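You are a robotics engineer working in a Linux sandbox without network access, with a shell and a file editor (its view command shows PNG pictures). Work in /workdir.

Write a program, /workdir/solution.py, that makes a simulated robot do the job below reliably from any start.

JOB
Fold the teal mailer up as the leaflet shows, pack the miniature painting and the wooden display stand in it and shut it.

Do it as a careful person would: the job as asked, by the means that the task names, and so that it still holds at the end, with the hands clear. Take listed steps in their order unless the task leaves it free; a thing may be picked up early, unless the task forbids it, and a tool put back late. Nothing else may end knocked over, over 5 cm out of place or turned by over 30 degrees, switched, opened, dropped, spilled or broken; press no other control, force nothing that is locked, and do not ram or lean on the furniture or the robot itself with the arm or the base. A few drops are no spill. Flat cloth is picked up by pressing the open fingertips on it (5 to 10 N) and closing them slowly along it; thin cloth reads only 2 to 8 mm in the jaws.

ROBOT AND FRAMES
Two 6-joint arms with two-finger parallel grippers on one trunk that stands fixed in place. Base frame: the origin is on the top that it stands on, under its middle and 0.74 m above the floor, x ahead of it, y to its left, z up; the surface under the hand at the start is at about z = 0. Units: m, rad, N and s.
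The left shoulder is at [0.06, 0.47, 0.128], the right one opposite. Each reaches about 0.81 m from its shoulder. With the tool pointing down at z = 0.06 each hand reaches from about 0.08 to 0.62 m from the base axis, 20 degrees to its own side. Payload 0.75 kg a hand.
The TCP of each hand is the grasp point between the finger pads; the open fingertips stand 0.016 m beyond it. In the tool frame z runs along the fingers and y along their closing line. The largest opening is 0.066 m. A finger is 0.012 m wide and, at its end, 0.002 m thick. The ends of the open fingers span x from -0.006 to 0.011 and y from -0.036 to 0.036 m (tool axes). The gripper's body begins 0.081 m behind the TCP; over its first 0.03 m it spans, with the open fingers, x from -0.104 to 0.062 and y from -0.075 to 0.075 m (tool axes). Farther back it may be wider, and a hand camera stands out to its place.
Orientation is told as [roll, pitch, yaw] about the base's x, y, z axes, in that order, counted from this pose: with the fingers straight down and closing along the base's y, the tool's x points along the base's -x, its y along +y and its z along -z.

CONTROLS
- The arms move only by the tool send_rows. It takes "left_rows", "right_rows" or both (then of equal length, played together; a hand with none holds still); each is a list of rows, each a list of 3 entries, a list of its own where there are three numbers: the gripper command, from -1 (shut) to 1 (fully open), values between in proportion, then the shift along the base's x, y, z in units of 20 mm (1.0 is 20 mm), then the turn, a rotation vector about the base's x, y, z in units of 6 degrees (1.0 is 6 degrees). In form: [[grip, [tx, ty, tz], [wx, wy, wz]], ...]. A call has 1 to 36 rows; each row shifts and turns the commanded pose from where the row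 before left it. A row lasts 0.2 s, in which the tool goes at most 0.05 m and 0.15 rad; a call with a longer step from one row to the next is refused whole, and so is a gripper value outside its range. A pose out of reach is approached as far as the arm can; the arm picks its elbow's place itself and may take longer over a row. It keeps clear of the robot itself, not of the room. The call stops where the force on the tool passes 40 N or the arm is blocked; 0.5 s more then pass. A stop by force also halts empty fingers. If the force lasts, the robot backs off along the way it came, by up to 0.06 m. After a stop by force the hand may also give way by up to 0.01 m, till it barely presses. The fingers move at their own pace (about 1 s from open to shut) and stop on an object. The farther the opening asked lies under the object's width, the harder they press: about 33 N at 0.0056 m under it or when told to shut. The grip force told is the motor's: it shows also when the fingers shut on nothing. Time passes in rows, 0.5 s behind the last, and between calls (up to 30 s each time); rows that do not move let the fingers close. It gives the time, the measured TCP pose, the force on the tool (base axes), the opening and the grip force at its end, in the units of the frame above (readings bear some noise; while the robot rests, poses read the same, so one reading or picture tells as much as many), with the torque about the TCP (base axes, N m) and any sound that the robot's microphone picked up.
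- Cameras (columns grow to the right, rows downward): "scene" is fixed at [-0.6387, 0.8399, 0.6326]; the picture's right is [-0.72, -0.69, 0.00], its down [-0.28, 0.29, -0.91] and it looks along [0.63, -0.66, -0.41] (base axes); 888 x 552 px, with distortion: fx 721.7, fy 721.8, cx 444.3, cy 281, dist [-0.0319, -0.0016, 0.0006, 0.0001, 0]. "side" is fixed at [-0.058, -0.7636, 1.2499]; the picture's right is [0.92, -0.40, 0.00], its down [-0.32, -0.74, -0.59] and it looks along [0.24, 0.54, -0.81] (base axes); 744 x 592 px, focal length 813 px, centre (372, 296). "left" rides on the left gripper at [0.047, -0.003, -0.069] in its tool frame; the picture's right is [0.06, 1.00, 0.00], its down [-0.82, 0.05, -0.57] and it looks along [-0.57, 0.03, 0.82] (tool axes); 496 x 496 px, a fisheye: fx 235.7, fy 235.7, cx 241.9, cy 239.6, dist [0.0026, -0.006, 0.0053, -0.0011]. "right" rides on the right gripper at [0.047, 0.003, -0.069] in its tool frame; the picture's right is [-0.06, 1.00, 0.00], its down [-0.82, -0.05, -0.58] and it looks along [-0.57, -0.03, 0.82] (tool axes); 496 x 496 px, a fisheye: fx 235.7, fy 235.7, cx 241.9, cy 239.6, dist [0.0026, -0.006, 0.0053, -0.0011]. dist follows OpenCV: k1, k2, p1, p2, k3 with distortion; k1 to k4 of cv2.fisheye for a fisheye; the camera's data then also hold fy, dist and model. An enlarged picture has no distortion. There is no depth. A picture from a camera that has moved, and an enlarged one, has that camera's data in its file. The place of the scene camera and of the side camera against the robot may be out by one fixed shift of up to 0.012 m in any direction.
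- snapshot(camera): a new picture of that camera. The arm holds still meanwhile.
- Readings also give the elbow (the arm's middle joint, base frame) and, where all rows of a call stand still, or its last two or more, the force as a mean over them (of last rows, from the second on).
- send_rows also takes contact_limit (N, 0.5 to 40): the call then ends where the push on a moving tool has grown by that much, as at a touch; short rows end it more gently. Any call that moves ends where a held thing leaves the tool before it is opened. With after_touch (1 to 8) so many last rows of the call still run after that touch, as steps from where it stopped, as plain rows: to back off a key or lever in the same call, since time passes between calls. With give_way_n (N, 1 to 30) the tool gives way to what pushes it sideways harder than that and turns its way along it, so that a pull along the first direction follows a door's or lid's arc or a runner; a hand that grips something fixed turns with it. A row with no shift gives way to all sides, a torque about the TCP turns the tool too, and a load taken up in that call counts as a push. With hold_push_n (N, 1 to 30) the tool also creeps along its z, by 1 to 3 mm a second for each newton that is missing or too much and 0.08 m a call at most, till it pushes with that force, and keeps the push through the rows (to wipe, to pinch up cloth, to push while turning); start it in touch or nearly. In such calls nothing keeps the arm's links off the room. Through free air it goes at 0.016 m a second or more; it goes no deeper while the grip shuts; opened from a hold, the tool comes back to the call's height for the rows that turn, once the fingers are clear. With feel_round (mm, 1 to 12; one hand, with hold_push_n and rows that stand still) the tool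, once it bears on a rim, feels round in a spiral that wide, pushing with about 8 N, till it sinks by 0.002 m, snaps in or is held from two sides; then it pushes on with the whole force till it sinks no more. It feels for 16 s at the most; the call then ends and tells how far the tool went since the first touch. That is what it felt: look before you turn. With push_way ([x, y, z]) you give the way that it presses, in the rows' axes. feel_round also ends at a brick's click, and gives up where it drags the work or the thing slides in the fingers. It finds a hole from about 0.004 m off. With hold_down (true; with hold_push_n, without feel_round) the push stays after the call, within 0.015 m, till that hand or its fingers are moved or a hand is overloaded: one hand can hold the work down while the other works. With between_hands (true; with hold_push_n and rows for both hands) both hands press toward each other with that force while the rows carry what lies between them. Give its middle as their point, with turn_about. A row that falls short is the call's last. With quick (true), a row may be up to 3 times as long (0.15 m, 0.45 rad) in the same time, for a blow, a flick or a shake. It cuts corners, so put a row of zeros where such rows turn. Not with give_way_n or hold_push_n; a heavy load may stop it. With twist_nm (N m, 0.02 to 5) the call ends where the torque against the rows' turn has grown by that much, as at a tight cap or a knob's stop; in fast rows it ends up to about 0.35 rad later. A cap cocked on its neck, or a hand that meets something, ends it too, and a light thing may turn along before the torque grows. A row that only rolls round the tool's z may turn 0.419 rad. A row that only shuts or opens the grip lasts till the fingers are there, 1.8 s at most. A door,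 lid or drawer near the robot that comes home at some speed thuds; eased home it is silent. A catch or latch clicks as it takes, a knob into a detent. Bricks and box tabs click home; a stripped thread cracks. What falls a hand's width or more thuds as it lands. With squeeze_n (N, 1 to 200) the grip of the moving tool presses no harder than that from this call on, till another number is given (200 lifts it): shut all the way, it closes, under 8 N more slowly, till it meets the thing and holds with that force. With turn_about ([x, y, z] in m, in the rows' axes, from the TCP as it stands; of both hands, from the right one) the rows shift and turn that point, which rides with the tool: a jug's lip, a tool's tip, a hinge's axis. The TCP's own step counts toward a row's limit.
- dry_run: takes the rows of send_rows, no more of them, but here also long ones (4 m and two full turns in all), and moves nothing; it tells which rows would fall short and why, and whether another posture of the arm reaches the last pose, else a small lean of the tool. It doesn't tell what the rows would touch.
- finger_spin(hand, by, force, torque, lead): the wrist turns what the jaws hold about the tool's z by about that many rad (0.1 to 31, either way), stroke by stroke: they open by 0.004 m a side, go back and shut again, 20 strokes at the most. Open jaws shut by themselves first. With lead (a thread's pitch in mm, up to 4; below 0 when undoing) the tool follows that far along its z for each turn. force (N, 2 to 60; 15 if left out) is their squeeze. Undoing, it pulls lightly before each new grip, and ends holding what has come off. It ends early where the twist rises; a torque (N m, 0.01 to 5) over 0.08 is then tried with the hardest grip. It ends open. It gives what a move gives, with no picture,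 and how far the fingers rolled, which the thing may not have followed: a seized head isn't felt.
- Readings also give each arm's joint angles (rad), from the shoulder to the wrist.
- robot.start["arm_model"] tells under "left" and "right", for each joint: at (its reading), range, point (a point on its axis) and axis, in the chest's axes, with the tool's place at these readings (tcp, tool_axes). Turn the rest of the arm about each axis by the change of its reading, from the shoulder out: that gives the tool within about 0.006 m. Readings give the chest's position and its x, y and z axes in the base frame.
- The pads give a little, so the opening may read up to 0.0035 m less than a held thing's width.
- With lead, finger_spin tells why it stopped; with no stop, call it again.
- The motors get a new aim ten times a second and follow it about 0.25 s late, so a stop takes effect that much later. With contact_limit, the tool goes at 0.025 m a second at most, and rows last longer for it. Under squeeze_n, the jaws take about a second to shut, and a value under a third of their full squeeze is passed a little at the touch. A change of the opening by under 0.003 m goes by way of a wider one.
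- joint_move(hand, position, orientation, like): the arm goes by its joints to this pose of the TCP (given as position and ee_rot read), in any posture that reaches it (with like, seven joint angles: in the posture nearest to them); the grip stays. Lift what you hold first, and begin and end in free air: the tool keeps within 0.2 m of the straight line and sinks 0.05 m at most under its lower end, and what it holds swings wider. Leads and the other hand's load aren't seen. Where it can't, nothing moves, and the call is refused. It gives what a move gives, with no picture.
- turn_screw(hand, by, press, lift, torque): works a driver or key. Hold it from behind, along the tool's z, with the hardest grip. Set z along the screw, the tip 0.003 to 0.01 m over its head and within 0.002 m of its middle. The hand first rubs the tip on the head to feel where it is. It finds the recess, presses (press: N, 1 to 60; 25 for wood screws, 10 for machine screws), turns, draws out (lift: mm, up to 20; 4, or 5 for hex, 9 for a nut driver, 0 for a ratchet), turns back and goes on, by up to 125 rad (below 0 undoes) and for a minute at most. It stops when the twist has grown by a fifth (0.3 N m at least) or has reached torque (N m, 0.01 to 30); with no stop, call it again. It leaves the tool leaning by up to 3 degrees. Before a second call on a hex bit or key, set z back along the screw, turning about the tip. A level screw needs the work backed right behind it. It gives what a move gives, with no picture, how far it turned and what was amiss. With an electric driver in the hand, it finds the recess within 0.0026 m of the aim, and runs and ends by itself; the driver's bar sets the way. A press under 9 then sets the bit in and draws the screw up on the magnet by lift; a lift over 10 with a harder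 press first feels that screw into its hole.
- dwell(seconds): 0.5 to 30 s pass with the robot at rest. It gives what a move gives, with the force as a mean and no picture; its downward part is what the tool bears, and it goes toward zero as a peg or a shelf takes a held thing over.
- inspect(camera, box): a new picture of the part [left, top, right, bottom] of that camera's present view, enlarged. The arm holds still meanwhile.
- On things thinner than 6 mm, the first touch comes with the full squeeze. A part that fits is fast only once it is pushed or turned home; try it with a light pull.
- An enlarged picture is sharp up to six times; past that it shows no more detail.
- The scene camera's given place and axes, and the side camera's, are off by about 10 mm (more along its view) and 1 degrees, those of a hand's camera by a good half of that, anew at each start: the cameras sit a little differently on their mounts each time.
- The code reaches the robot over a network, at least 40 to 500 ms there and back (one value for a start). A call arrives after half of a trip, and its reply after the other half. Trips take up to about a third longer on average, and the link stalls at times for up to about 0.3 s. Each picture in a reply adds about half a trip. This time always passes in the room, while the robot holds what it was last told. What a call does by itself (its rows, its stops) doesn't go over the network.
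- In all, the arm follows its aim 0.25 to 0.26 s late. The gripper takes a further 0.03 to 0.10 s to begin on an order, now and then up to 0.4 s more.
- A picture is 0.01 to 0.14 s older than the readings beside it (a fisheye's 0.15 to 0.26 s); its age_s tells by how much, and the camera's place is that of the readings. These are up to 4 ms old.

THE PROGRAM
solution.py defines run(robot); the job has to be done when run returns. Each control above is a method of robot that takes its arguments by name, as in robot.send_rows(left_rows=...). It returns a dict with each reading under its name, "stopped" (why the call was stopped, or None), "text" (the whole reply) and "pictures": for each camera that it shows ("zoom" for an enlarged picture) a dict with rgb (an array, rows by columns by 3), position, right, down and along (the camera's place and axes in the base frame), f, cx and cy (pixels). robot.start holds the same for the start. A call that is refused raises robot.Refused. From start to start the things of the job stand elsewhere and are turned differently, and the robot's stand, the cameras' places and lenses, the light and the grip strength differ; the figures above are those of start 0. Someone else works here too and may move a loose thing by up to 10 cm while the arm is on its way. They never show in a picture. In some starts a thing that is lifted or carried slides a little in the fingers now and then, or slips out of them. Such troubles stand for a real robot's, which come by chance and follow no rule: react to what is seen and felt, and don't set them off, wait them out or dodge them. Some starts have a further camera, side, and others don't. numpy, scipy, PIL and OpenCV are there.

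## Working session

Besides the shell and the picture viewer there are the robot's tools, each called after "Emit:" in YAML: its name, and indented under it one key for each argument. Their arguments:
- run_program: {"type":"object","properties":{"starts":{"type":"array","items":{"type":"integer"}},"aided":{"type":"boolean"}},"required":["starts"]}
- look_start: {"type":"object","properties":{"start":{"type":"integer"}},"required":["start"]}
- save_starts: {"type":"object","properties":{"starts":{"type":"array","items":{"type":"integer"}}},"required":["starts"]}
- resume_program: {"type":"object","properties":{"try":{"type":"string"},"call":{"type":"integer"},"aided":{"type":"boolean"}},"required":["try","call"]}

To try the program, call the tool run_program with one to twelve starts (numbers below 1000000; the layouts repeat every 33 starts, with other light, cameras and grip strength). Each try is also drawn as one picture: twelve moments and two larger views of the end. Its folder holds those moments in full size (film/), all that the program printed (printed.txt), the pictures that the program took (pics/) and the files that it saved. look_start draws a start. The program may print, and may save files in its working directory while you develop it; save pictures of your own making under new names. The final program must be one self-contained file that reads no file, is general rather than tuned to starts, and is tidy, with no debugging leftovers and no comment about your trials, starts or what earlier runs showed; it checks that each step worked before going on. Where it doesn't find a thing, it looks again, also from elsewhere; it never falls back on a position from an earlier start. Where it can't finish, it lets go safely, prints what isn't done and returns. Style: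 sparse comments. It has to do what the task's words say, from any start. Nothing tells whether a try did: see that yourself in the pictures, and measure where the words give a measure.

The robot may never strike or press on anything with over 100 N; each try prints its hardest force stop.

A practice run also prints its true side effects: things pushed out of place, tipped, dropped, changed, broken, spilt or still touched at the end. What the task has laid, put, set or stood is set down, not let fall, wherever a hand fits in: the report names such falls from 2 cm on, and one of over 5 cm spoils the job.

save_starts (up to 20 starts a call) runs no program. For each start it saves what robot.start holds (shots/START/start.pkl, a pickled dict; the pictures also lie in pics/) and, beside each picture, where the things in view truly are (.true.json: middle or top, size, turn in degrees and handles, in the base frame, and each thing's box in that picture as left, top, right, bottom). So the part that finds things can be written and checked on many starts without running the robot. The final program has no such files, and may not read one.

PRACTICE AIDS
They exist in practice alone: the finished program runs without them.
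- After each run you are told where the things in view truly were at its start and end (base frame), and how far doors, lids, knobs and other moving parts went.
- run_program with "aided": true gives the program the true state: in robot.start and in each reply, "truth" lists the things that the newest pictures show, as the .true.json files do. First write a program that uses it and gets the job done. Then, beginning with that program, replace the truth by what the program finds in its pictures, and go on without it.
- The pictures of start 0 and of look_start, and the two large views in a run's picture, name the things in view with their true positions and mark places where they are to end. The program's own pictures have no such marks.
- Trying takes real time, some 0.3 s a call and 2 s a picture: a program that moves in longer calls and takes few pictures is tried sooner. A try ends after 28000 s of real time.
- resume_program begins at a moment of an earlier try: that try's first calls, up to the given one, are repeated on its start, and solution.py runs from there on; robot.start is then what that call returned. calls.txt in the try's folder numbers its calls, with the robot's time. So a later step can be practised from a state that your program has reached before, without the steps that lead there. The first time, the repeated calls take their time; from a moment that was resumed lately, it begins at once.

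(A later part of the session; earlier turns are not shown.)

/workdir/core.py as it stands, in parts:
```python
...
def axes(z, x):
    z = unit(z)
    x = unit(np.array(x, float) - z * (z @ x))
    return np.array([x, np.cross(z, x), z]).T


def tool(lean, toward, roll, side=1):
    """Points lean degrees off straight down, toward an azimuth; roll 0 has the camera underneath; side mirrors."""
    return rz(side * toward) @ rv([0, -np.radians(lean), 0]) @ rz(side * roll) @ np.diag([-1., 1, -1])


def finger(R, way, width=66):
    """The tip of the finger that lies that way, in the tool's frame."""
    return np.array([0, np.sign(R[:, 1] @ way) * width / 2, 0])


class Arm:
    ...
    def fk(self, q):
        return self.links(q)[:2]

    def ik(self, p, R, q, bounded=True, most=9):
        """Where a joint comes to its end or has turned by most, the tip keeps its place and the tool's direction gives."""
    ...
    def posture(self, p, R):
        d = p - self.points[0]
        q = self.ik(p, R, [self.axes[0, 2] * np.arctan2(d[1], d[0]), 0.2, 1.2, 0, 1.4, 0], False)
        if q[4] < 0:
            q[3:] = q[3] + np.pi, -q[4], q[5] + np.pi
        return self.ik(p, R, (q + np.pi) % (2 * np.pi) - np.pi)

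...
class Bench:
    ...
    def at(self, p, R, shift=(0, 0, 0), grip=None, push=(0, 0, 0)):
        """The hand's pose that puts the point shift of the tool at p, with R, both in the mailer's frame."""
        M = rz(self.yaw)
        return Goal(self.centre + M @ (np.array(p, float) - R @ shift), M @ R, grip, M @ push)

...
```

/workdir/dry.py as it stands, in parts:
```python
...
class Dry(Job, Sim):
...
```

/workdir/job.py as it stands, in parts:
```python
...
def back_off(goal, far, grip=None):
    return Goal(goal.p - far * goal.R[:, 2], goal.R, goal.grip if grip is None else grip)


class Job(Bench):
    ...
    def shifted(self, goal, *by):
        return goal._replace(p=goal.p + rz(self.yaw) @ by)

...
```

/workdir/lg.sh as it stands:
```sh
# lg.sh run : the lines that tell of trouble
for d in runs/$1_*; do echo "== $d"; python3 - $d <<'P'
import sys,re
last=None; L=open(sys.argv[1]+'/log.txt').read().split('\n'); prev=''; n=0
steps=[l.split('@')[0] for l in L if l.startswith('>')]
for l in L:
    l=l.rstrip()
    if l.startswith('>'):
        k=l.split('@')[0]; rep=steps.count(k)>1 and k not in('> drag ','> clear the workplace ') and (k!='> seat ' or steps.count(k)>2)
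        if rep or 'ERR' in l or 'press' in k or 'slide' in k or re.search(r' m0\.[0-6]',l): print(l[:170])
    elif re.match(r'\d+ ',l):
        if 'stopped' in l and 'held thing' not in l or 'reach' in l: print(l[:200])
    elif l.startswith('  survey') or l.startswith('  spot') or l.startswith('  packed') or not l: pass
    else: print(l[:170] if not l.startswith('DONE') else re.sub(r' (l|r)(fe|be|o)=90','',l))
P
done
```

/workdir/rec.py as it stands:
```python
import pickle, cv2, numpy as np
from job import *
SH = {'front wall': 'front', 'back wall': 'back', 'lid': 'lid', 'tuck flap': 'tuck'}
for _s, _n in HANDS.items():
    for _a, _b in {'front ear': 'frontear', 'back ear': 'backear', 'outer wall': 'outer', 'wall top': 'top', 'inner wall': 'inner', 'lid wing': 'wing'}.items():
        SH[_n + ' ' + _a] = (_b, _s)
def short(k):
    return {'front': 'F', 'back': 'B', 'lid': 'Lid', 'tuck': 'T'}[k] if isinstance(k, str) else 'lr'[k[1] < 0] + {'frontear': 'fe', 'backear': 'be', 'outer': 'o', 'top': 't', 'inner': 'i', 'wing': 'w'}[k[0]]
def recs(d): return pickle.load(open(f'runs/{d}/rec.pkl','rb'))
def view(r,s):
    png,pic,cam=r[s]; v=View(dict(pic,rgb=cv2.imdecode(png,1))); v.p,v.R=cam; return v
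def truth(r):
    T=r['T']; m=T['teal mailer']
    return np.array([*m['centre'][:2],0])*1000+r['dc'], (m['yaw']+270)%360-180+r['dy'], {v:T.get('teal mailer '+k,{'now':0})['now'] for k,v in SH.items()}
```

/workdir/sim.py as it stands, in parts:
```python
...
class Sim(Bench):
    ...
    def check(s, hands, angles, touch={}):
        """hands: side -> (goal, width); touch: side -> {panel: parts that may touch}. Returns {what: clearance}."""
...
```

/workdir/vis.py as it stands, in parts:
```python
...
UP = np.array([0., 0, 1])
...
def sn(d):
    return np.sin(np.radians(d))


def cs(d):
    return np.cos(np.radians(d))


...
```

```bash
cd /workdir; for s in 190 193 194 195; do echo == $s; grep -v "^    \|^  File\|^$" runs/083_start$s/log.txt | cut -c1-150; done
```

```text
== 190
cal 24 [205. -34.  -2.] [-4.3 -0.6  0.6] sights [3.  0.3] [2.1 0.6]
  survey painting [392. 305.  82.] [-5.  1.  2.]
  survey display stand [  37. -244.   -3.] [-4. -2.  3.]
> clear the workplace @35 M=205,-34,2,-2,t0   
the left hand does not reach [409.  78.  20.]
> pry up the left wing @52 M=202,-37,2,-2,t0   
53 L[206 134 52] e[1 2 -1] F[-4 3 0] w57.9  
54 L[203 126 9] e[-2 -1 1] F[0 0 1] w57.9  
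55 L[204 125 5] e[-1 -2 1] F[0 0 16] w58.0  
56 L[207 120 5] e[2 0 0] F[-6 6 1] w58.0 M=202,-38,2,-2,t0 
57 L[207 120 4] e[2 1 0] F[1 -1 21] w57.5  
58 L[207 121 4] e[2 1 0] F[-1 2 21] w57.4  
59 L[207 120 3] e[2 0 -1] F[-1 1 20] w57.4  
60 L[207 120 3] e[2 0 0] F[-2 2 21] w57.3  
61 L[207 120 3] e[2 0 -1] F[-2 3 20] w57.3  
62 L[207 120 3] e[2 0 -1] F[-3 3 21] w56.8  
the left hand does not reach [406.  70.  25.]
63 L[207 123 3] e[0 3 0] F[-2 6 22] w64.8 M=203,-38,2,-2,t0 
64 L[201 129 82] e[-7 5 -21] F[1 -1 -3] w65.8 M=202,-38,2,-2,t0 
> pry up the left wing @69    
> pry up the left wing @88 lw=15 M=202,-41,2,-3,t0   
the left hand does not reach [408.  66.  17.]
> pry up the left wing @105 lw=14 M=202,-42,2,-3,t0   
<run_path>.Stuck: it did not work to pry up the left wing
lw=14 M=202,-42,2,-3,t0
== 193
cal 24 [207.  72. -12.] [-8.5  2.6 -0.2] sights [1.7 0.3] [1.9 0.5]
  survey painting [ 377.  336. -109.] [-8.  3.  1.]
  survey display stand [  89. -282. -140.] [-8.  3.  2.]
> clear the workplace @35 M=207,72,2,-12,t0   
> pry up the left wing @54 lw=21 M=208,69,2,-12,t0   
> lift the lid @70 B=37 Lid=1 lw=28   
> drag @85 B=34 M=241,44,2,-8,t0   
> raise the front wall @101 F=23 B=30 Lid=-1 T=1 lw=27 M=245,44,2,-8,t0   
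103 R[-61 -83 17] e[-1 -3 6] F[1 -4 1] w0.0   right hand out of reach, approached as far as the arm can: row 3 (row 3: the arm would meet the robot's 
a hand was stopped on its way
104 R[-60 -83 17] e[1 1 0] F[1 -4 1] w23.0   right hand out of reach, approached as far as the arm can: row 1 (row 1: the arm would meet the robot's b
> fold up the back wall @110    
111 R[-63 -108 59] e[-1 -1 0] F[1 -4 0] w0.0  
112 R[-59 -82 15] e[0 -1 4] F[1 -4 2] w0.0   right hand out of reach, approached as far as the arm can: row 3 (row 3: the arm would meet the robot's b
a hand was stopped on its way
113 R[-59 -81 15] e[0 1 0] F[0 -4 1] w23.2   right hand out of reach, approached as far as the arm can: row 1 (row 1: the arm would meet the robot's b
114 R[-59 -81 15] e[65 35 -68] F[0 -3 0] w23.2   right hand out of reach, approached as far as the arm can: row 1 (row 1: the arm would meet the robot
> fold up the back wall @119 F=22   
122 R[-59 -83 12] e[-5 -5 7] F[1 -4 2] w0.0   right hand out of reach, approached as far as the arm can: row 1 (row 1: the arm would meet the robot's 
a hand was stopped on its way
123 R[-58 -80 12] e[0 2 1] F[1 -3 3] w22.9 F=21  right hand out of reach, approached as far as the arm can: row 1 (row 1: the arm would meet the robot
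124 R[-58 -80 12] e[65 37 -67] F[-1 -2 1] w23.0   right hand out of reach, approached as far as the arm can: row 1 (row 1: the arm would meet the robo
> fold up the back wall @129    
131 R[-59 -83 16] e[1 -2 6] F[0 -3 1] w0.1   right hand out of reach, approached as far as the arm can: row 3 (row 3: the arm would meet the robot's b
a hand was stopped on its way
132 R[-58 -81 16] e[0 1 -1] F[1 -3 2] w23.2   right hand out of reach, approached as far as the arm can: row 1 (row 1: the arm would meet the robot's 
133 R[-58 -81 16] e[65 36 -68] F[1 -4 2] w23.2   right hand out of reach, approached as far as the arm can: row 1 (row 1: the arm would meet the robot
> fold up the back wall @138    
<run_path>.Stuck: it did not work to fold up the back wall
F=21 B=30 Lid=-1 T=1 lw=27 M=245,44,2,-8,t0
== 194
cal 24 [205. -72.  10.] [-0.2 -5.6 -1.2] sights [0.5 0.4] [1.9 0.6]
  survey painting [282. 329. -61.] [ 9. -8. -5.]
  survey display stand [ 242. -379.   79.] [-5. -5. -1.]
  spot painting [282. 329. -61.] [ 8. -7. -3.]
  spot painting [282. 329. -61.] [ 8. -7. -3.]
  aside painting [299. 349. -40.] [240.  14.   0.]
> clear the workplace @51 M=205,-72,2,10,t0   
> clear the workplace @62    
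the left hand does not reach [390.  65.  25.]
> pry up the left wing @79 M=205,-74,2,10,t0   
80 L[206 134 48] e[1 2 -5] F[-3 6 -2] w57.9  
81 L[205 126 11] e[0 -1 2] F[1 -1 2] w57.9  
82 L[204 127 4] e[-1 0 0] F[1 -3 16] w58.1  
83 L[206 123 4] e[1 3 0] F[-4 7 2] w58.1  
84 L[206 123 3] e[1 3 0] F[-4 7 24] w58.1  
85 L[206 123 3] e[1 3 0] F[-5 7 24] w58.2  
86 L[206 123 3] e[1 3 0] F[-4 7 24] w58.2  
87 L[206 123 2] e[1 3 0] F[-5 8 23] w58.2  
88 L[206 122 2] e[1 2 0] F[-5 9 23] w57.8 lw=1 
89 L[206 122 2] e[1 2 0] F[-5 9 26] w57.2  
the left hand does not reach [389.  67.  17.]
90 L[207 123 3] e[1 1 0] F[-6 12 21] w64.7 M=206,-76,2,9,t0 
91 L[200 132 81] e[-7 5 -21] F[1 -1 -3] w65.8 M=205,-76,2,10,t0 
> pry up the left wing @96    
the left hand does not reach [389.  66.  16.]
> pry up the left wing @113 M=205,-78,2,10,t0   
the left hand does not reach [389.  64.  16.]
> pry up the left wing @130 M=206,-79,2,10,t0   
<run_path>.Stuck: it did not work to pry up the left wing
lw=1 M=206,-79,2,10,t0
== 195
cal 24 [175.  12.  11.] [ 2.1 -4.1  0. ] sights [2.  0.5] [3.4 0.3]
  survey painting [373. 260. -33.] [ 5. -8. -3.]
  survey display stand [ 218. -396.  164.] [ 1. -3. -2.]
  spot painting [373. 260. -33.] [ 4. -7. -1.]
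  aside painting [367. 287. -37.] [240.  14.   0.]
> clear the workplace @52 M=175,12,2,11,t0   
> clear the workplace @63    
> pry up the left wing @82 lw=21 M=175,9,2,10,t0   
> lift the lid @98 B=37 Lid=1 lw=31 M=175,7,2,9,t0   
> drag @114 B=33 lw=30 M=237,19,2,-1,t0   
> raise the front wall @130 F=21 B=28 Lid=0 lfe=-2 M=242,15,8,0,t6  {lfe: 4, rfe: 4} m0.72
> fold up the back wall @147 B=32 lfe=-1 lw=39 M=247,11,2,-3,t0   
148 R[-63 -81 60] e[-1 1 1] F[0 -2 1] w0.3 rw=-1 
149 R[-59 -58 9] e[0 -2 -1] F[0 -4 1] w0.3  
150 R[-54 -52 5] e[0 1 0] F[-1 -1 14] w0.3  
151 R[-54 -52 5] e[0 2 0] F[2 -1 23] w0.3  
152 L[190 202 139] e[0 3 -2] F[-6 2 -2] w27.9 lw=38 
153 L[174 148 95] e[0 -2 2] F[2 0 3] w27.6 lw=39 
154 L[-32 109 125] e[-7 -3 -1] F[3 -3 -1] w38.4 B=34 
155 L[-63 110 98] e[-6 -2 -1] F[3 -2 0] w40.5  
157 L[96 159 146] e[1 0 0] F[4 -2 -1] w33.9 lw=47 
158 L[104 209 192] e[-1 0 -1] F[1 0 -3] w33.9  
159 R[-62 -80 58] e[0 2 0] F[0 5 -2] w0.3  
> fold up the back wall @164   {lw: -6} 
> fold up the back wall @181 B=35 lw=49 M=247,12,2,-3,t0   
> fold up the back wall @198 B=34 lw=50   
<run_path>.Stuck: it did not work to fold up the back wall
F=21 B=34 lfe=-1 lw=50 rw=-1 M=247,12,2,-3,t0
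```

```bash
cd /workdir; grep -h "^> raise the front\|^> fold up the back" runs/08[013]_*/log.txt | cut -c3-120; python3 r2.py 083_start195 130
```

```text
raise the front wall @157 F=22 Lid=0 M=251,18,2,2,t0   
fold up the back wall @174 B=73 Lid=1 lw=22   
raise the front wall @104 F=24 B=36 Lid=0 rw=1 M=232,23,2,-6,t0   
fold up the back wall @121 B=72 Lid=1 lw=27   
raise the front wall @133 F=23 B=35 Lid=0 rw=1 M=244,27,2,-2,t0   
fold up the back wall @150 B=70 Lid=1   
raise the front wall @154 F=23 B=37 ro=1 rw=1 M=252,18,2,-1,t0   
fold up the back wall @171 B=72 Lid=1 lw=24 ro=0   
raise the front wall @119 F=23 B=33 Lid=5 ro=1 rw=1 M=245,5,2,-7,t0   
fold up the back wall @136 B=71 Lid=6 lw=25 ro=0   
raise the front wall @131 F=23 B=34 rw=1 M=245,17,2,-6,t0   
fold up the back wall @148 B=70 Lid=1   
raise the front wall @130 F=22 B=35 Lid=0 rw=1 M=253,18,2,-2,t0   
fold up the back wall @147 B=70 Lid=1   
raise the front wall @144 F=24 B=30 Lid=0 lfe=-1 M=247,14,2,-3,t0   
fold up the back wall @161 B=71 Lid=1 lw=25   
raise the front wall @104 F=22 B=36 Lid=0 rw=1 M=234,44,2,-2,t0   
fold up the back wall @121 B=72 Lid=1 lw=25   
raise the front wall @130 F=22 B=36 Lid=0 rw=1 M=243,45,2,0,t0   
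fold up the back wall @147 B=71 Lid=1 lw=28 M=242,46,2,1,t0   
raise the front wall @115 F=23 B=37 Lid=0 rw=1 M=242,41,2,-3,t0   
fold up the back wall @132 B=73 Lid=1 lw=24 rw=0   
raise the front wall @132 F=22 B=33 Lid=0 lfe=-2 M=251,5,2,3,t0   
fold up the back wall @149 B=72 Lid=1 lfe=-1 lw=20   
raise the front wall @118 F=22 B=33 Lid=0 lfe=-1 M=234,16,2,1,t0   
fold up the back wall @135 B=72 Lid=1 lw=21   
raise the front wall @119 F=23 B=32 Lid=0 lfe=-2 M=239,4,2,0,t0   
fold up the back wall @136 B=73 Lid=1 lfe=-1 lw=21   
raise the front wall @132 F=24 B=34 rw=1 M=244,50,2,-5,t0   
fold up the back wall @149 B=70 Lid=1 lw=23 M=241,52,2,-3,t0   
raise the front wall @102 F=20 Lid=0 ro=1 rw=1 M=243,23,2,-1,t0   
fold up the back wall @119 B=71 Lid=1 lw=28 ro=0   
raise the front wall @159 F=22 B=32 Lid=-1 lfe=-1 M=242,9,2,4,t0   
fold up the back wall @176 B=72 Lid=1 lw=20 M=243,9,2,4,t0   
raise the front wall @132 F=24 B=37 Lid=0 lfe=-1 rw=1 M=243,43,2,1,t0   
fold up the back wall @149 B=72 Lid=1 lw=23   
raise the front wall @129 F=23 B=31 lfe=-2 M=236,45,2,1,t0   
fold up the back wall @146 B=72 Lid=1 lw=23 M=235,45,2,1,t0   
raise the front wall @105 F=21 B=28 lfe=-1 M=233,7,2,-4,t0   
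fold up the back wall @122 B=72 Lid=1 lw=24   
raise the front wall @102 F=23 Lid=0 rw=1 M=238,43,2,-4,t0   
fold up the back wall @119 B=71 Lid=1 lw=25 M=237,43,2,-3,t0   
raise the front wall @118 F=21 B=31 lfe=1 M=254,-3,2,5,t0   
fold up the back wall @135 B=72 Lid=1 lw=22   
raise the front wall @120 F=24 B=38 Lid=0 rw=1 M=243,41,2,-3,t0   
fold up the back wall @137 F=23 B=72 Lid=1 lw=21 M=242,43,2,-2,t0   
raise the front wall @129 F=23 B=32 Lid=0 lfe=-2 rw=1 M=245,50,2,-5,t0   
fold up the back wall @146 B=70 Lid=1 lw=25 M=243,51,2,-4,t0   
raise the front wall @115 F=24 B=37 M=249,44,2,-4,t0   
fold up the back wall @132 B=69 Lid=1 lw=25 M=247,45,2,-2,t0   
raise the front wall @143 F=23 B=30 lfe=-2 M=241,11,2,0,t0   
fold up the back wall @160 B=72 Lid=1 lfe=-1 lw=24   
raise the front wall @101 F=23 B=30 Lid=-1 T=1 lw=27 M=245,44,2,-8,t0   
fold up the back wall @110    
fold up the back wall @119 F=22   
fold up the back wall @129    
fold up the back wall @138    
raise the front wall @130 F=21 B=28 Lid=0 lfe=-2 M=242,15,8,0,t6  {lfe: 4, rfe: 4} m0.72
fold up the back wall @147 B=32 lfe=-1 lw=39 M=247,11,2,-3,t0   
fold up the back wall @164   {lw: -6} 
fold up the back wall @181 B=35 lw=49 M=247,12,2,-3,t0   
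fold up the back wall @198 B=34 lw=50   
raise the front wall @141 F=23 B=37 Lid=6 ro=1 rw=1 M=246,34,2,-1,t0   
fold up the back wall @158 B=71 lw=24 ro=0 M=245,35,2,-1,t0   
raise the front wall @140 F=23 B=35 rw=1 M=237,39,2,-8,t0   
fold up the back wall @157 B=70 Lid=1   
raise the front wall 130 [255, -95] [np.float64(0.72), np.float64(0.41)]
```

View /tmp/a.png

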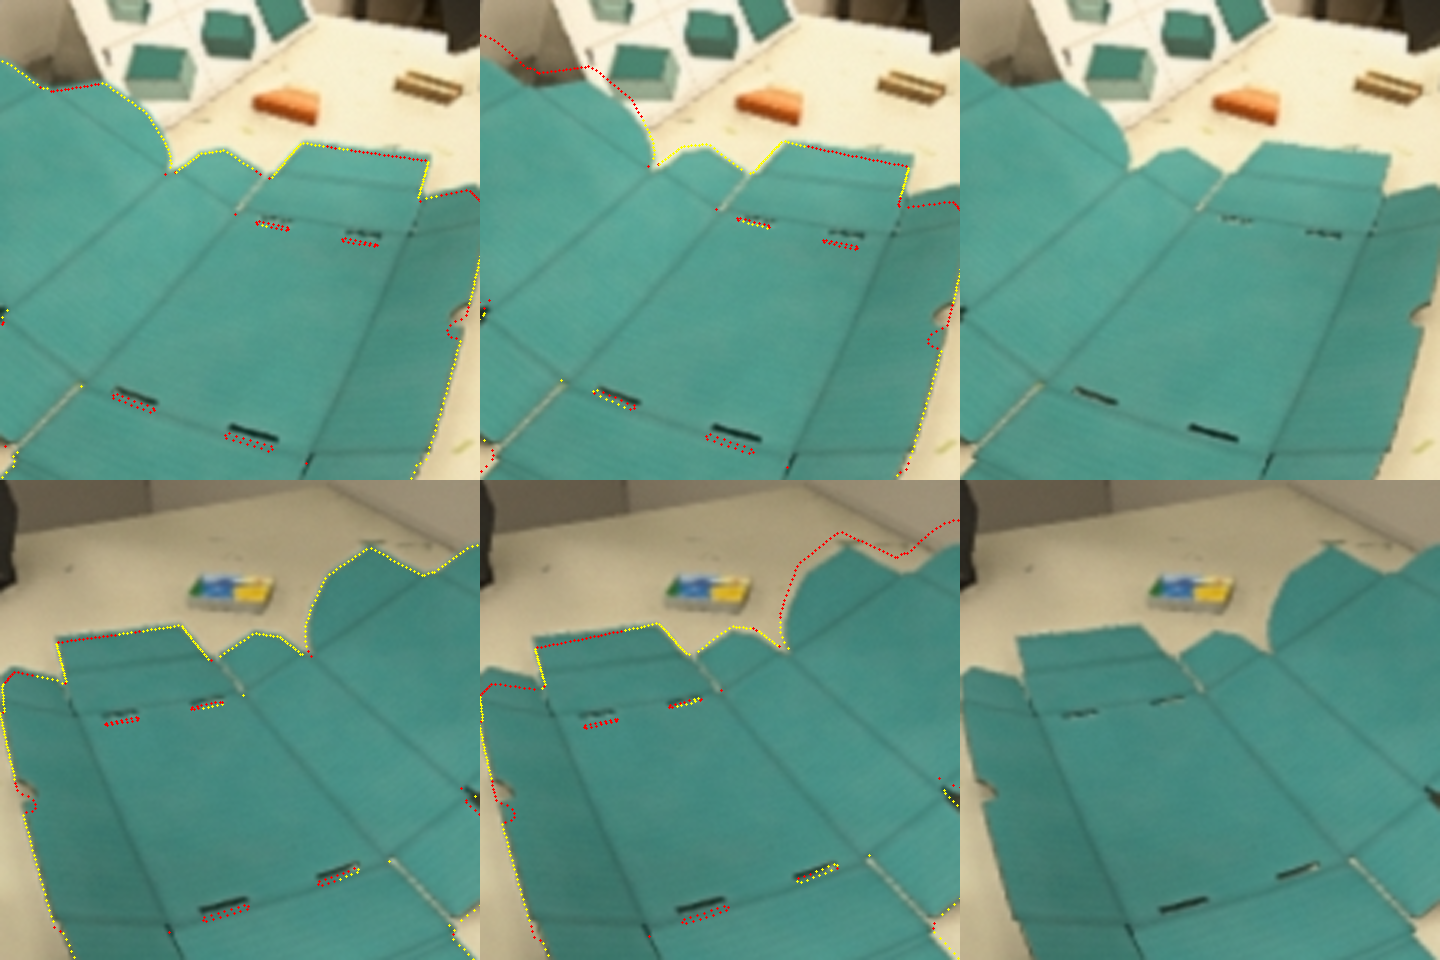

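```bash
cd /workdir; cat > d23.py <<'P'
from dry import *
poses = [(245, 46, -8), (244, 50, -5), (237, 39, -8), (254, -3, 5), (233, 7, -4), (228, 55, -10), (255, 55, 3), (228, 0, 4)]
for az, v0, k in [(19, 50, .6), (23, 54, .6), (27, 54, .6), (23, 60, .6), (27, 60, .6), (31, 60, .6)]:
    print('--', az, v0)
    W = {}
    for pose in poses:
        b = Dry(*pose); R = tool(47, az - b.yaw, -96)
        g = b.at((-54, -v0 - k * b.centre[1], 3 + 5.5 * abs(R[2, 0]) + 2.5 * abs(R[2, 1])), R)
        for gg in (g, b.shifted(back_off(g, 12), 0, -25, 45)):
          for back in (134, 120):
            for key, v in b.check({-1: (gg[:2], 0)}, {'back': back if gg is g else 33, 'front': 23, ('wing', 1): 36}).items():
                if v < W.get(key, (99,))[0]: W[key] = (v, pose)
        if pose == poses[0]: print('   ', b.arms[-1].posture(*g[:2]), {k: round(v) for k, v in b.check({-1: (g[:2], 0)}, {}).items() if 'pole' in k})
    print('   ', *[f'{v:.0f} {k} {p} |'.replace("'", '') for k, (v, p) in sorted(W.items(), key=lambda x: x[1][0])[:6]])
P
python3 d23.py; cat > d24.py <<'P'
from dry import *
b = Dry(205, -34, -2); a = b.arms[1]; print(a.limits)
for pose in [(205, -34, -2), (205, -72, 10), (147, -36, -5), (217, 42, 6), (207, 72, -12), (195, 59, -14), (158, 3, -3), (196, -67, 21), (217, 20, 17), (192, 80, 2), (196, 64, 33), (182, 95, 27), (150, -6, 14)]:
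    b = Dry(*pose); a = b.arms[1]; out = []
    for tilt in (-5.5, 20, 43):
        R = axes(V * sn(tilt) - UP * cs(tilt), -U); g = b.at((205, 91, 3.5), R, finger(R, -V, 56))
        q = a.posture(*g[:2]) if tilt < 0 else a.ik(*g[:2], q, False); out.append(q[1:5].round(2))
    p = b.at((205, 91, 0), np.eye(3)).p
    np.set_printoptions(precision=2)
    print(pose, p[:2].round(), round(np.hypot(*(p - a.points[0])[:2])), *out, round(np.linalg.norm(a.fk(q)[0] - g.p)))
P
python3 d24.py
```

```text
-- 19 50
    [ 1.6  0.5  1.9 -1.1  0.9 -2.5] {'R wrist pole': 0, 'R arm pole': 28}
    -11 R wrist pole (228, 55, -10) | -3 R rail (wing, -1) (228, 55, -10) | -1 R fin-1 front (254, -3, 5) | 0 R rail pole (237, 39, -8) | 0 R fin-1 (frontear, -1) (255, 55, 3) | 3 R rail lid (233, 7, -4) |
-- 23 54
    [ 1.6  0.4  2.  -1.2  0.8 -2.5] {'R rail pole': 7, 'R arm pole': 42}
    -5 R rail pole (228, 55, -10) | -5 R rail (wing, -1) (228, 55, -10) | 0 R fin-1 front (255, 55, 3) | 1 R fin-1 (frontear, -1) (255, 55, 3) | 2 R rail lid (233, 7, -4) | 5 R rail tuck (233, 7, -4) |
-- 27 54
    [ 1.6  0.4  2.  -1.3  0.8 -2.5] {'R fish pole': 11, 'R arm pole': 53}
    -7 R rail (wing, -1) (228, 55, -10) | -1 R fish pole (228, 55, -10) | 0 R fin-1 front (254, -3, 5) | 0 R rail lid (233, 7, -4) | 1 R fin-1 (frontear, -1) (255, 55, 3) | 3 R rail tuck (233, 7, -4) |
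-- 23 60
    [ 1.6  0.4  2.  -1.2  0.8 -2.5] {'R fish pole': 12, 'R arm pole': 47}
    -4 R rail (wing, -1) (228, 55, -10) | -1 R fish pole (228, 55, -10) | 0 R fin-1 front (228, 0, 4) | 1 R fin-1 (frontear, -1) (255, 55, 3) | 3 R rail lid (233, 7, -4) | 6 R rail tuck (233, 7, -4) |
-- 27 60
    [ 1.6  0.4  2.1 -1.3  0.8 -2.5] {'R fish pole': 9, 'R arm pole': 58}
    -7 R rail (wing, -1) (228, 55, -10) | -3 R fish pole (228, 55, -10) | 0 R fin-1 front (254, -3, 5) | 1 R fin-1 (frontear, -1) (255, 55, 3) | 2 R rail lid (233, 7, -4) | 5 R rail tuck (233, 7, -4) |
-- 31 60
    [ 1.6  0.4  2.1 -1.3  0.7 -2.4] {'R fish pole': 14, 'R arm pole': 69}
    -9 R rail (wing, -1) (228, 55, -10) | -1 R fish pole (228, 55, -10) | 0 R fin-1 front (255, 55, 3) | 1 R rail lid (233, 7, -4) | 1 R fin-1 (frontear, -1) (255, 55, 3) | 4 R rail tuck (233, 7, -4) |
[[-3.  -1.7  0.3 -3.   0.1 -3. ]
 [ 3.   1.2  3.   3.   2.1  3. ]]
(205, -34, -2) [413.  50.] 549 [0.69 1.25 0.08 1.14] [ 1.03  0.59 -0.22  1.79] [ 1.09  0.59 -0.39  2.04] 58
(205, -72, 10) [391.  53.] 532 [0.61 1.4  0.06 1.06] [ 0.95  0.75 -0.16  1.75] [ 1.42 -0.05 -0.35  2.45] 51
(147, -36, -5) [359.  37.] 526 [0.61 1.39 0.08 1.07] [ 0.89  0.86 -0.21  1.67] [ 1.36  0.06 -0.48  2.33] 31
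(217, 42, 6) [411. 154.] 473 [0.45 1.67 0.09 0.96] [ 0.67  1.28 -0.22  1.47] [ 0.98  0.81 -0.43  1.97] 0
(207, 72, -12) [426. 118.] 508 [0.59 1.42 0.1  1.09] [ 0.77  1.1  -0.28  1.49] [ 1.06  0.66 -0.57  1.93] 0
(195, 59, -14) [416.  98.] 515 [0.61 1.38 0.1  1.1 ] [ 0.8   1.05 -0.28  1.52] [ 1.12  0.53 -0.58  1.98] 0
(158, 3, -3) [367.  83.] 494 [0.51 1.56 0.08 1.  ] [ 0.75  1.14 -0.21  1.54] [ 1.14  0.49 -0.46  2.12] 0
(196, -67, 21) [355.  91.] 480 [0.44 1.69 0.04 0.92] [ 0.72  1.18 -0.09  1.57] [ 1.24  0.3  -0.22  2.33] 0
(217, 20, 17) [386. 167.] 445 [0.36 1.83 0.07 0.88] [ 0.59  1.42 -0.16  1.44] [ 0.91  0.96 -0.3   1.97] 0
(192, 80, 2) [394. 178.] 443 [0.38 1.79 0.1  0.92] [ 0.57  1.47 -0.24  1.37] [ 0.82  1.12 -0.44  1.82] 0
(196, 64, 33) [318. 252.] 338 [0.06 2.28 0.05 0.71] [ 0.3   1.92 -0.09  1.26] [ 0.57  1.59 -0.15  1.71] 0
(182, 95, 27) [323. 269.] 331 [0.05 2.29 0.08 0.72] [ 0.28  1.96 -0.14  1.23] [ 0.54  1.65 -0.23  1.67] 0
(150, -6, 14) [327. 132.] 431 [0.31 1.9  0.06 0.84] [ 0.55  1.49 -0.13  1.42] [ 0.86  1.04 -0.24  1.95] 0
```

```bash
cd /workdir; python3 - <<'P'
import cv2, numpy as np, glob
ims=[]
for n in (19,22,25):
    f=glob.glob(f'shots/{n}/**/*scene*.png',recursive=True)[0]; im=cv2.imread(f); ims.append(cv2.resize(im[150:480,250:800],None,fx=.9,fy=.9))
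cv2.imwrite('/tmp/a.png',np.hstack(ims))
P
```

```text
(no output)
```

View /tmp/a.png

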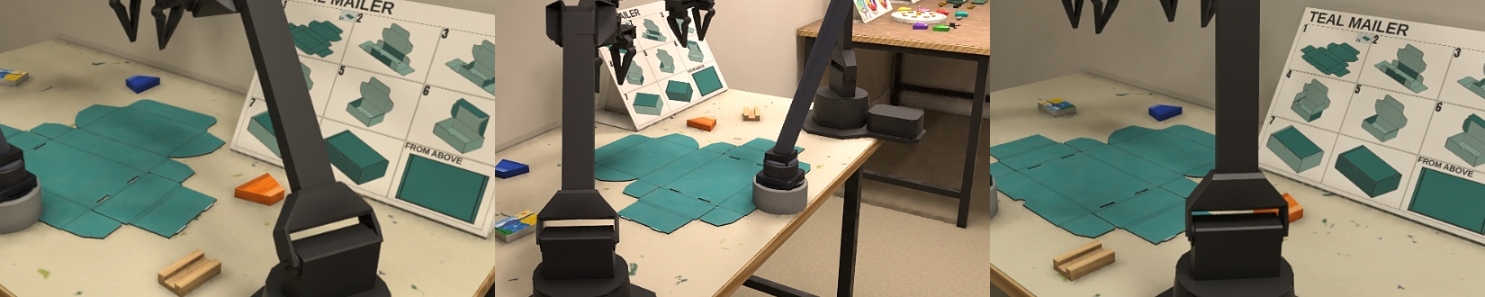

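```bash
cd /workdir; for s in 165 173 188 189 191 192 196 197; do echo == $s; sed -n '/crease the left/,$p' runs/083_start$s/log.txt | grep "^[0-9]* R\|^>" | sed 's/{.*//' | cut -c1-120 | tail -n +6 | grep -v "^[0-9]* R.* F.*w6[56]..  $"; done; grep -h "held thing" runs/083_*/log.txt | awk '{print length($0), $0}' | sort -rn | head -1 | cut -c60-400
```

```text
== 165
436 R[-27 12 101] e[5 2 10] F[-1 -2 1] w55.8 Lid=55 T=116 lt=94 stopped in row 9 (right hand): the held thing left the t
439 R[-27 13 83] e[5 3 13] F[-1 2 4] w57.1 Lid=66 T=118 lt=94 lw=89 
440 R[-40 12 96] e[11 2 14] F[0 -3 2] w66.3 Lid=72 T=100 li=85 rw=89 
441 R[-52 8 72] e[5 -2 -2] F[0 0 2] w66.3 Lid=91 T=89 M=244,42,2,-1,t0 
443 R[-58 12 94] e[-1 2 8] F[0 1 -2] w66.3 li=84 M=243,42,2,-1,t0 
> tuck the lid in @449   
> press_lid @461 li=85  
== 173
461 R[-9 9 140] e[4 -1 6] F[1 5 2] w53.6 B=88 Lid=37 T=105 M=243,17,2,-3,t0 
462 R[-26 10 96] e[6 0 5] F[-2 0 5] w51.0 Lid=63 T=116 rw=88 
463 R[-31 11 76] e[1 1 6] F[-3 0 3] w58.9 Lid=76 T=108 rw=89 
464 R[-41 10 87] e[11 0 5] F[1 -3 2] w64.6 B=89 Lid=81 T=95 
465 R[-53 6 70] e[3 -4 -4] F[0 -3 15] w63.8 Lid=93 T=87 
467 R[-58 10 86] e[-1 0 0] F[-1 0 -4] w64.1  
> tuck the lid in @473   
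== 188
451 R[-27 13 95] e[5 3 4] F[-1 -1 5] w52.3 Lid=59 T=118 lw=88 M=243,35,2,-8,t0 
452 R[-32 13 75] e[-1 3 4] F[-1 1 6] w57.8 Lid=73 T=110 
453 R[-44 13 86] e[8 3 4] F[1 -5 2] w65.9 F=86 Lid=80 T=97 M=242,35,2,-8,t0 
454 R[-53 9 70] e[4 -1 -3] F[2 -3 15] w65.7 Lid=91 T=89 
> tuck the lid in @462   
== 189
462 R[-23 9 95] e[9 -1 4] F[-1 0 5] w56.1 B=89 Lid=60 T=118 
463 R[-25 10 76] e[7 0 5] F[-1 0 5] w55.0 Lid=74 T=120 
464 R[-40 9 87] e[12 -1 5] F[1 -4 2] w66.2 B=90 Lid=80 T=96 
465 R[-49 5 71] e[7 -5 -3] F[2 0 15] w65.7 Lid=92 T=88 
> tuck the lid in @473   
== 191
448 R[-8 6 105] e[24 -4 14] F[0 -5 13] w53.8 Lid=43 T=125 
449 R[-23 8 76] e[9 -2 5] F[-2 -1 6] w55.3 Lid=70 T=124 
450 R[-41 6 82] e[11 -4 1] F[0 -5 1] w63.7 Lid=82 T=96 
451 R[-49 5 71] e[8 -5 -3] F[1 0 16] w65.9 Lid=91 T=89 M=246,49,2,-4,t0 
> tuck the lid in @459   
== 192
501 R[-23 10 96] e[9 0 5] F[-3 -1 5] w50.2 Lid=57 T=124 lw=90 
502 R[-27 10 74] e[5 0 3] F[-1 -2 4] w54.5 Lid=73 T=120 lw=91 rw=89 
503 R[-42 10 85] e[10 0 3] F[0 -5 1] w66.2 Lid=80 T=97 lw=92 
504 R[-48 7 71] e[8 -3 -3] F[2 -2 12] w66.2 Lid=91 T=89 lw=89 
506 R[-57 10 84] e[-1 0 -1] F[0 2 -3] w66.2 M=241,21,2,-3,t0 
> tuck the lid in @512   
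> press_lid @524   
== 196
558 R[-24 12 98] e[8 2 7] F[-1 1 7] w52.3 B=89 Lid=60 T=118 lw=90 
559 R[-26 13 78] e[6 3 7] F[-1 1 4] w54.6 Lid=74 lw=91 
560 R[-40 10 86] e[12 0 4] F[0 -5 2] w63.7 Lid=82 T=94 li=85 lw=92 
561 R[-47 8 71] e[9 -2 -2] F[3 -1 13] w63.3 Lid=93 T=87 lw=90 
563 R[-55 11 87] e[2 1 1] F[1 2 -3] w63.6  
> tuck the lid in @569   
== 197
561 R[-22 9 98] e[10 -1 7] F[-1 0 4] w56.0 Lid=54 T=122 
562 R[-23 11 78] e[8 1 7] F[0 1 5] w54.4 Lid=70 T=125 lw=89 
563 R[-39 10 87] e[13 0 5] F[1 -5 2] w63.7 Lid=78 T=97 rw=89 
564 R[-51 7 71] e[5 -3 -3] F[0 -3 12] w65.7 Lid=91 T=89 
> tuck the lid in @572 ri=87  
rbe=90 ro=90 rt=99 ri=55 M=235,46,2,-4,t0 stopped in row 3 (right hand): the held thing left the tool; the commanded pose is now the measured one
```

```bash
cd /workdir; bash lg.sh 083 | awk '/^== /{p=($2!~/190|193|194|195/)} p' | sed 's/{.*//' | cut -c1-150
```

```text
== runs/083_start165
cal 24 [192.  80.   2.] [ 2.8 -1.3 -0.6] sights [1.3 0.2] [0.9 0.3]
> press_lid @461 li=85  
DONE 1013.0 F=87 B=91 Lid=91 T=89 lt=95 li=85 lw=89 rt=92 ri=87 rw=89 M=243,45,2,-1,t0
== runs/083_start173
cal 25 [174.  28.  30.] [-2.8  1.2  0.1] sights [1.2 0.2] [0.5 0.2]
> slide_box @453 Lid=0 M=243,16,2,-3,t0  
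DONE 1138.1 F=87 B=89 Lid=93 T=87 lt=95 li=85 lw=89 rt=92 ri=87 rw=89 M=244,19,2,-3,t0
== runs/083_start188
cal 24 [217.  42.   6.] [ 0.8  0.9 -0.1] sights [1.5 0.2] [3.1 0.4]
  drawn display stand [  66. -239.   -8.]
DONE 1103.3 F=86 B=91 Lid=91 T=89 lt=94 li=85 lw=89 rt=93 ri=86 rw=89 M=242,35,2,-8,t0
== runs/083_start189
cal 24 [180.  83.   0.] [-6.5  0.3  0.3] sights [1.4 0.2] [0.6 0.3]
  aside painting [348. 338. -42.] [240.  44.   0.]
DONE 1169.8 F=87 B=90 Lid=92 T=88 lt=94 li=85 lw=89 rt=91 ri=88 rw=89 M=246,51,2,-3,t0
== runs/083_start191
cal 25 [173.  31.  20.] [-4.   3.4  0.5] sights [1.9 0.7] [1.7 0.4]
DONE 1201.6 F=88 B=91 Lid=91 T=89 lt=92 li=87 lw=90 rt=94 ri=86 rw=89 M=246,49,2,-4,t0
== runs/083_start192
cal 25 [177.  -9.  26.] [ 1.   1.8 -0. ] sights [1.1 0.3] [0.9 0.2]
  aside painting [313. 337. 144.] [240.  14.   0.]
a hand was stopped on its way
> pack the display stand @398   
> pack the display stand @429   
> press_lid @524   
DONE 1277.8 F=88 B=91 Lid=91 T=89 lt=95 li=85 lw=89 rt=92 ri=87 rw=89 M=241,22,2,-3,t0
== runs/083_start196
cal 24 [217.  20.  17.] [ 2.3 -1.9 -0.2] sights [1.6 0.3] [0.5 0.4]
  aside painting [338. 311. 137.] [240.  14.   0.]
> raise the left wall @261 B=63 lfe=79 lbe=80 rfe=68 M=242,33,2,-1,t0
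> raise the left wall @276
> raise the right wall @343 F=85 B=90 Lid=5 rfe=80 rbe=77 rw=-1 M=240,39,2,1,t0  
> raise the right wall @358   
> crease the right wing @506 T=53 lt=94 rw=57 M=246,52,2,7,t0  
> slide_box @516   
> crease the right wing @533 rw=89 M=244,43,2,0,t0  
DONE 1243.8 F=87 B=89 Lid=92 T=87 lt=95 li=85 lw=89 rt=93 ri=86 rw=89 M=246,46,2,0,t0
== runs/083_start197
cal 24 [195.  59. -14.] [3.6 2.3 0.5] sights [2.9 0.4] [1.1 0.2]
  aside painting [ 277.  397. -179.] [240.  39.   0.]
the right hand does not reach [206. -44.  43.]
> fold in the right ears @230 F=80 B=62 Lid=0 lfe=67 rfe=-18 rbe=77 M=247,43,2,-8,t0
> fold in the right ears @256
> raise the left wall @284 F=81 B=58 lfe=79 lbe=80 lw=31 rfe=67 M=249,45,2,-6,t0  
> raise the left wall @299
> raise the right wall @365 F=85 B=91 Lid=0 lt=93 lw=26 rfe=81 rbe=78 M=249,56,2,-3,t0  
> raise the right wall @380   
> slide_box @536 M=242,39,2,-2,t0  
DONE 1276.0 F=86 B=91 Lid=91 T=89 lt=94 li=85 lw=89 rt=93 ri=87 rw=89 M=246,37,2,-4,t0
```

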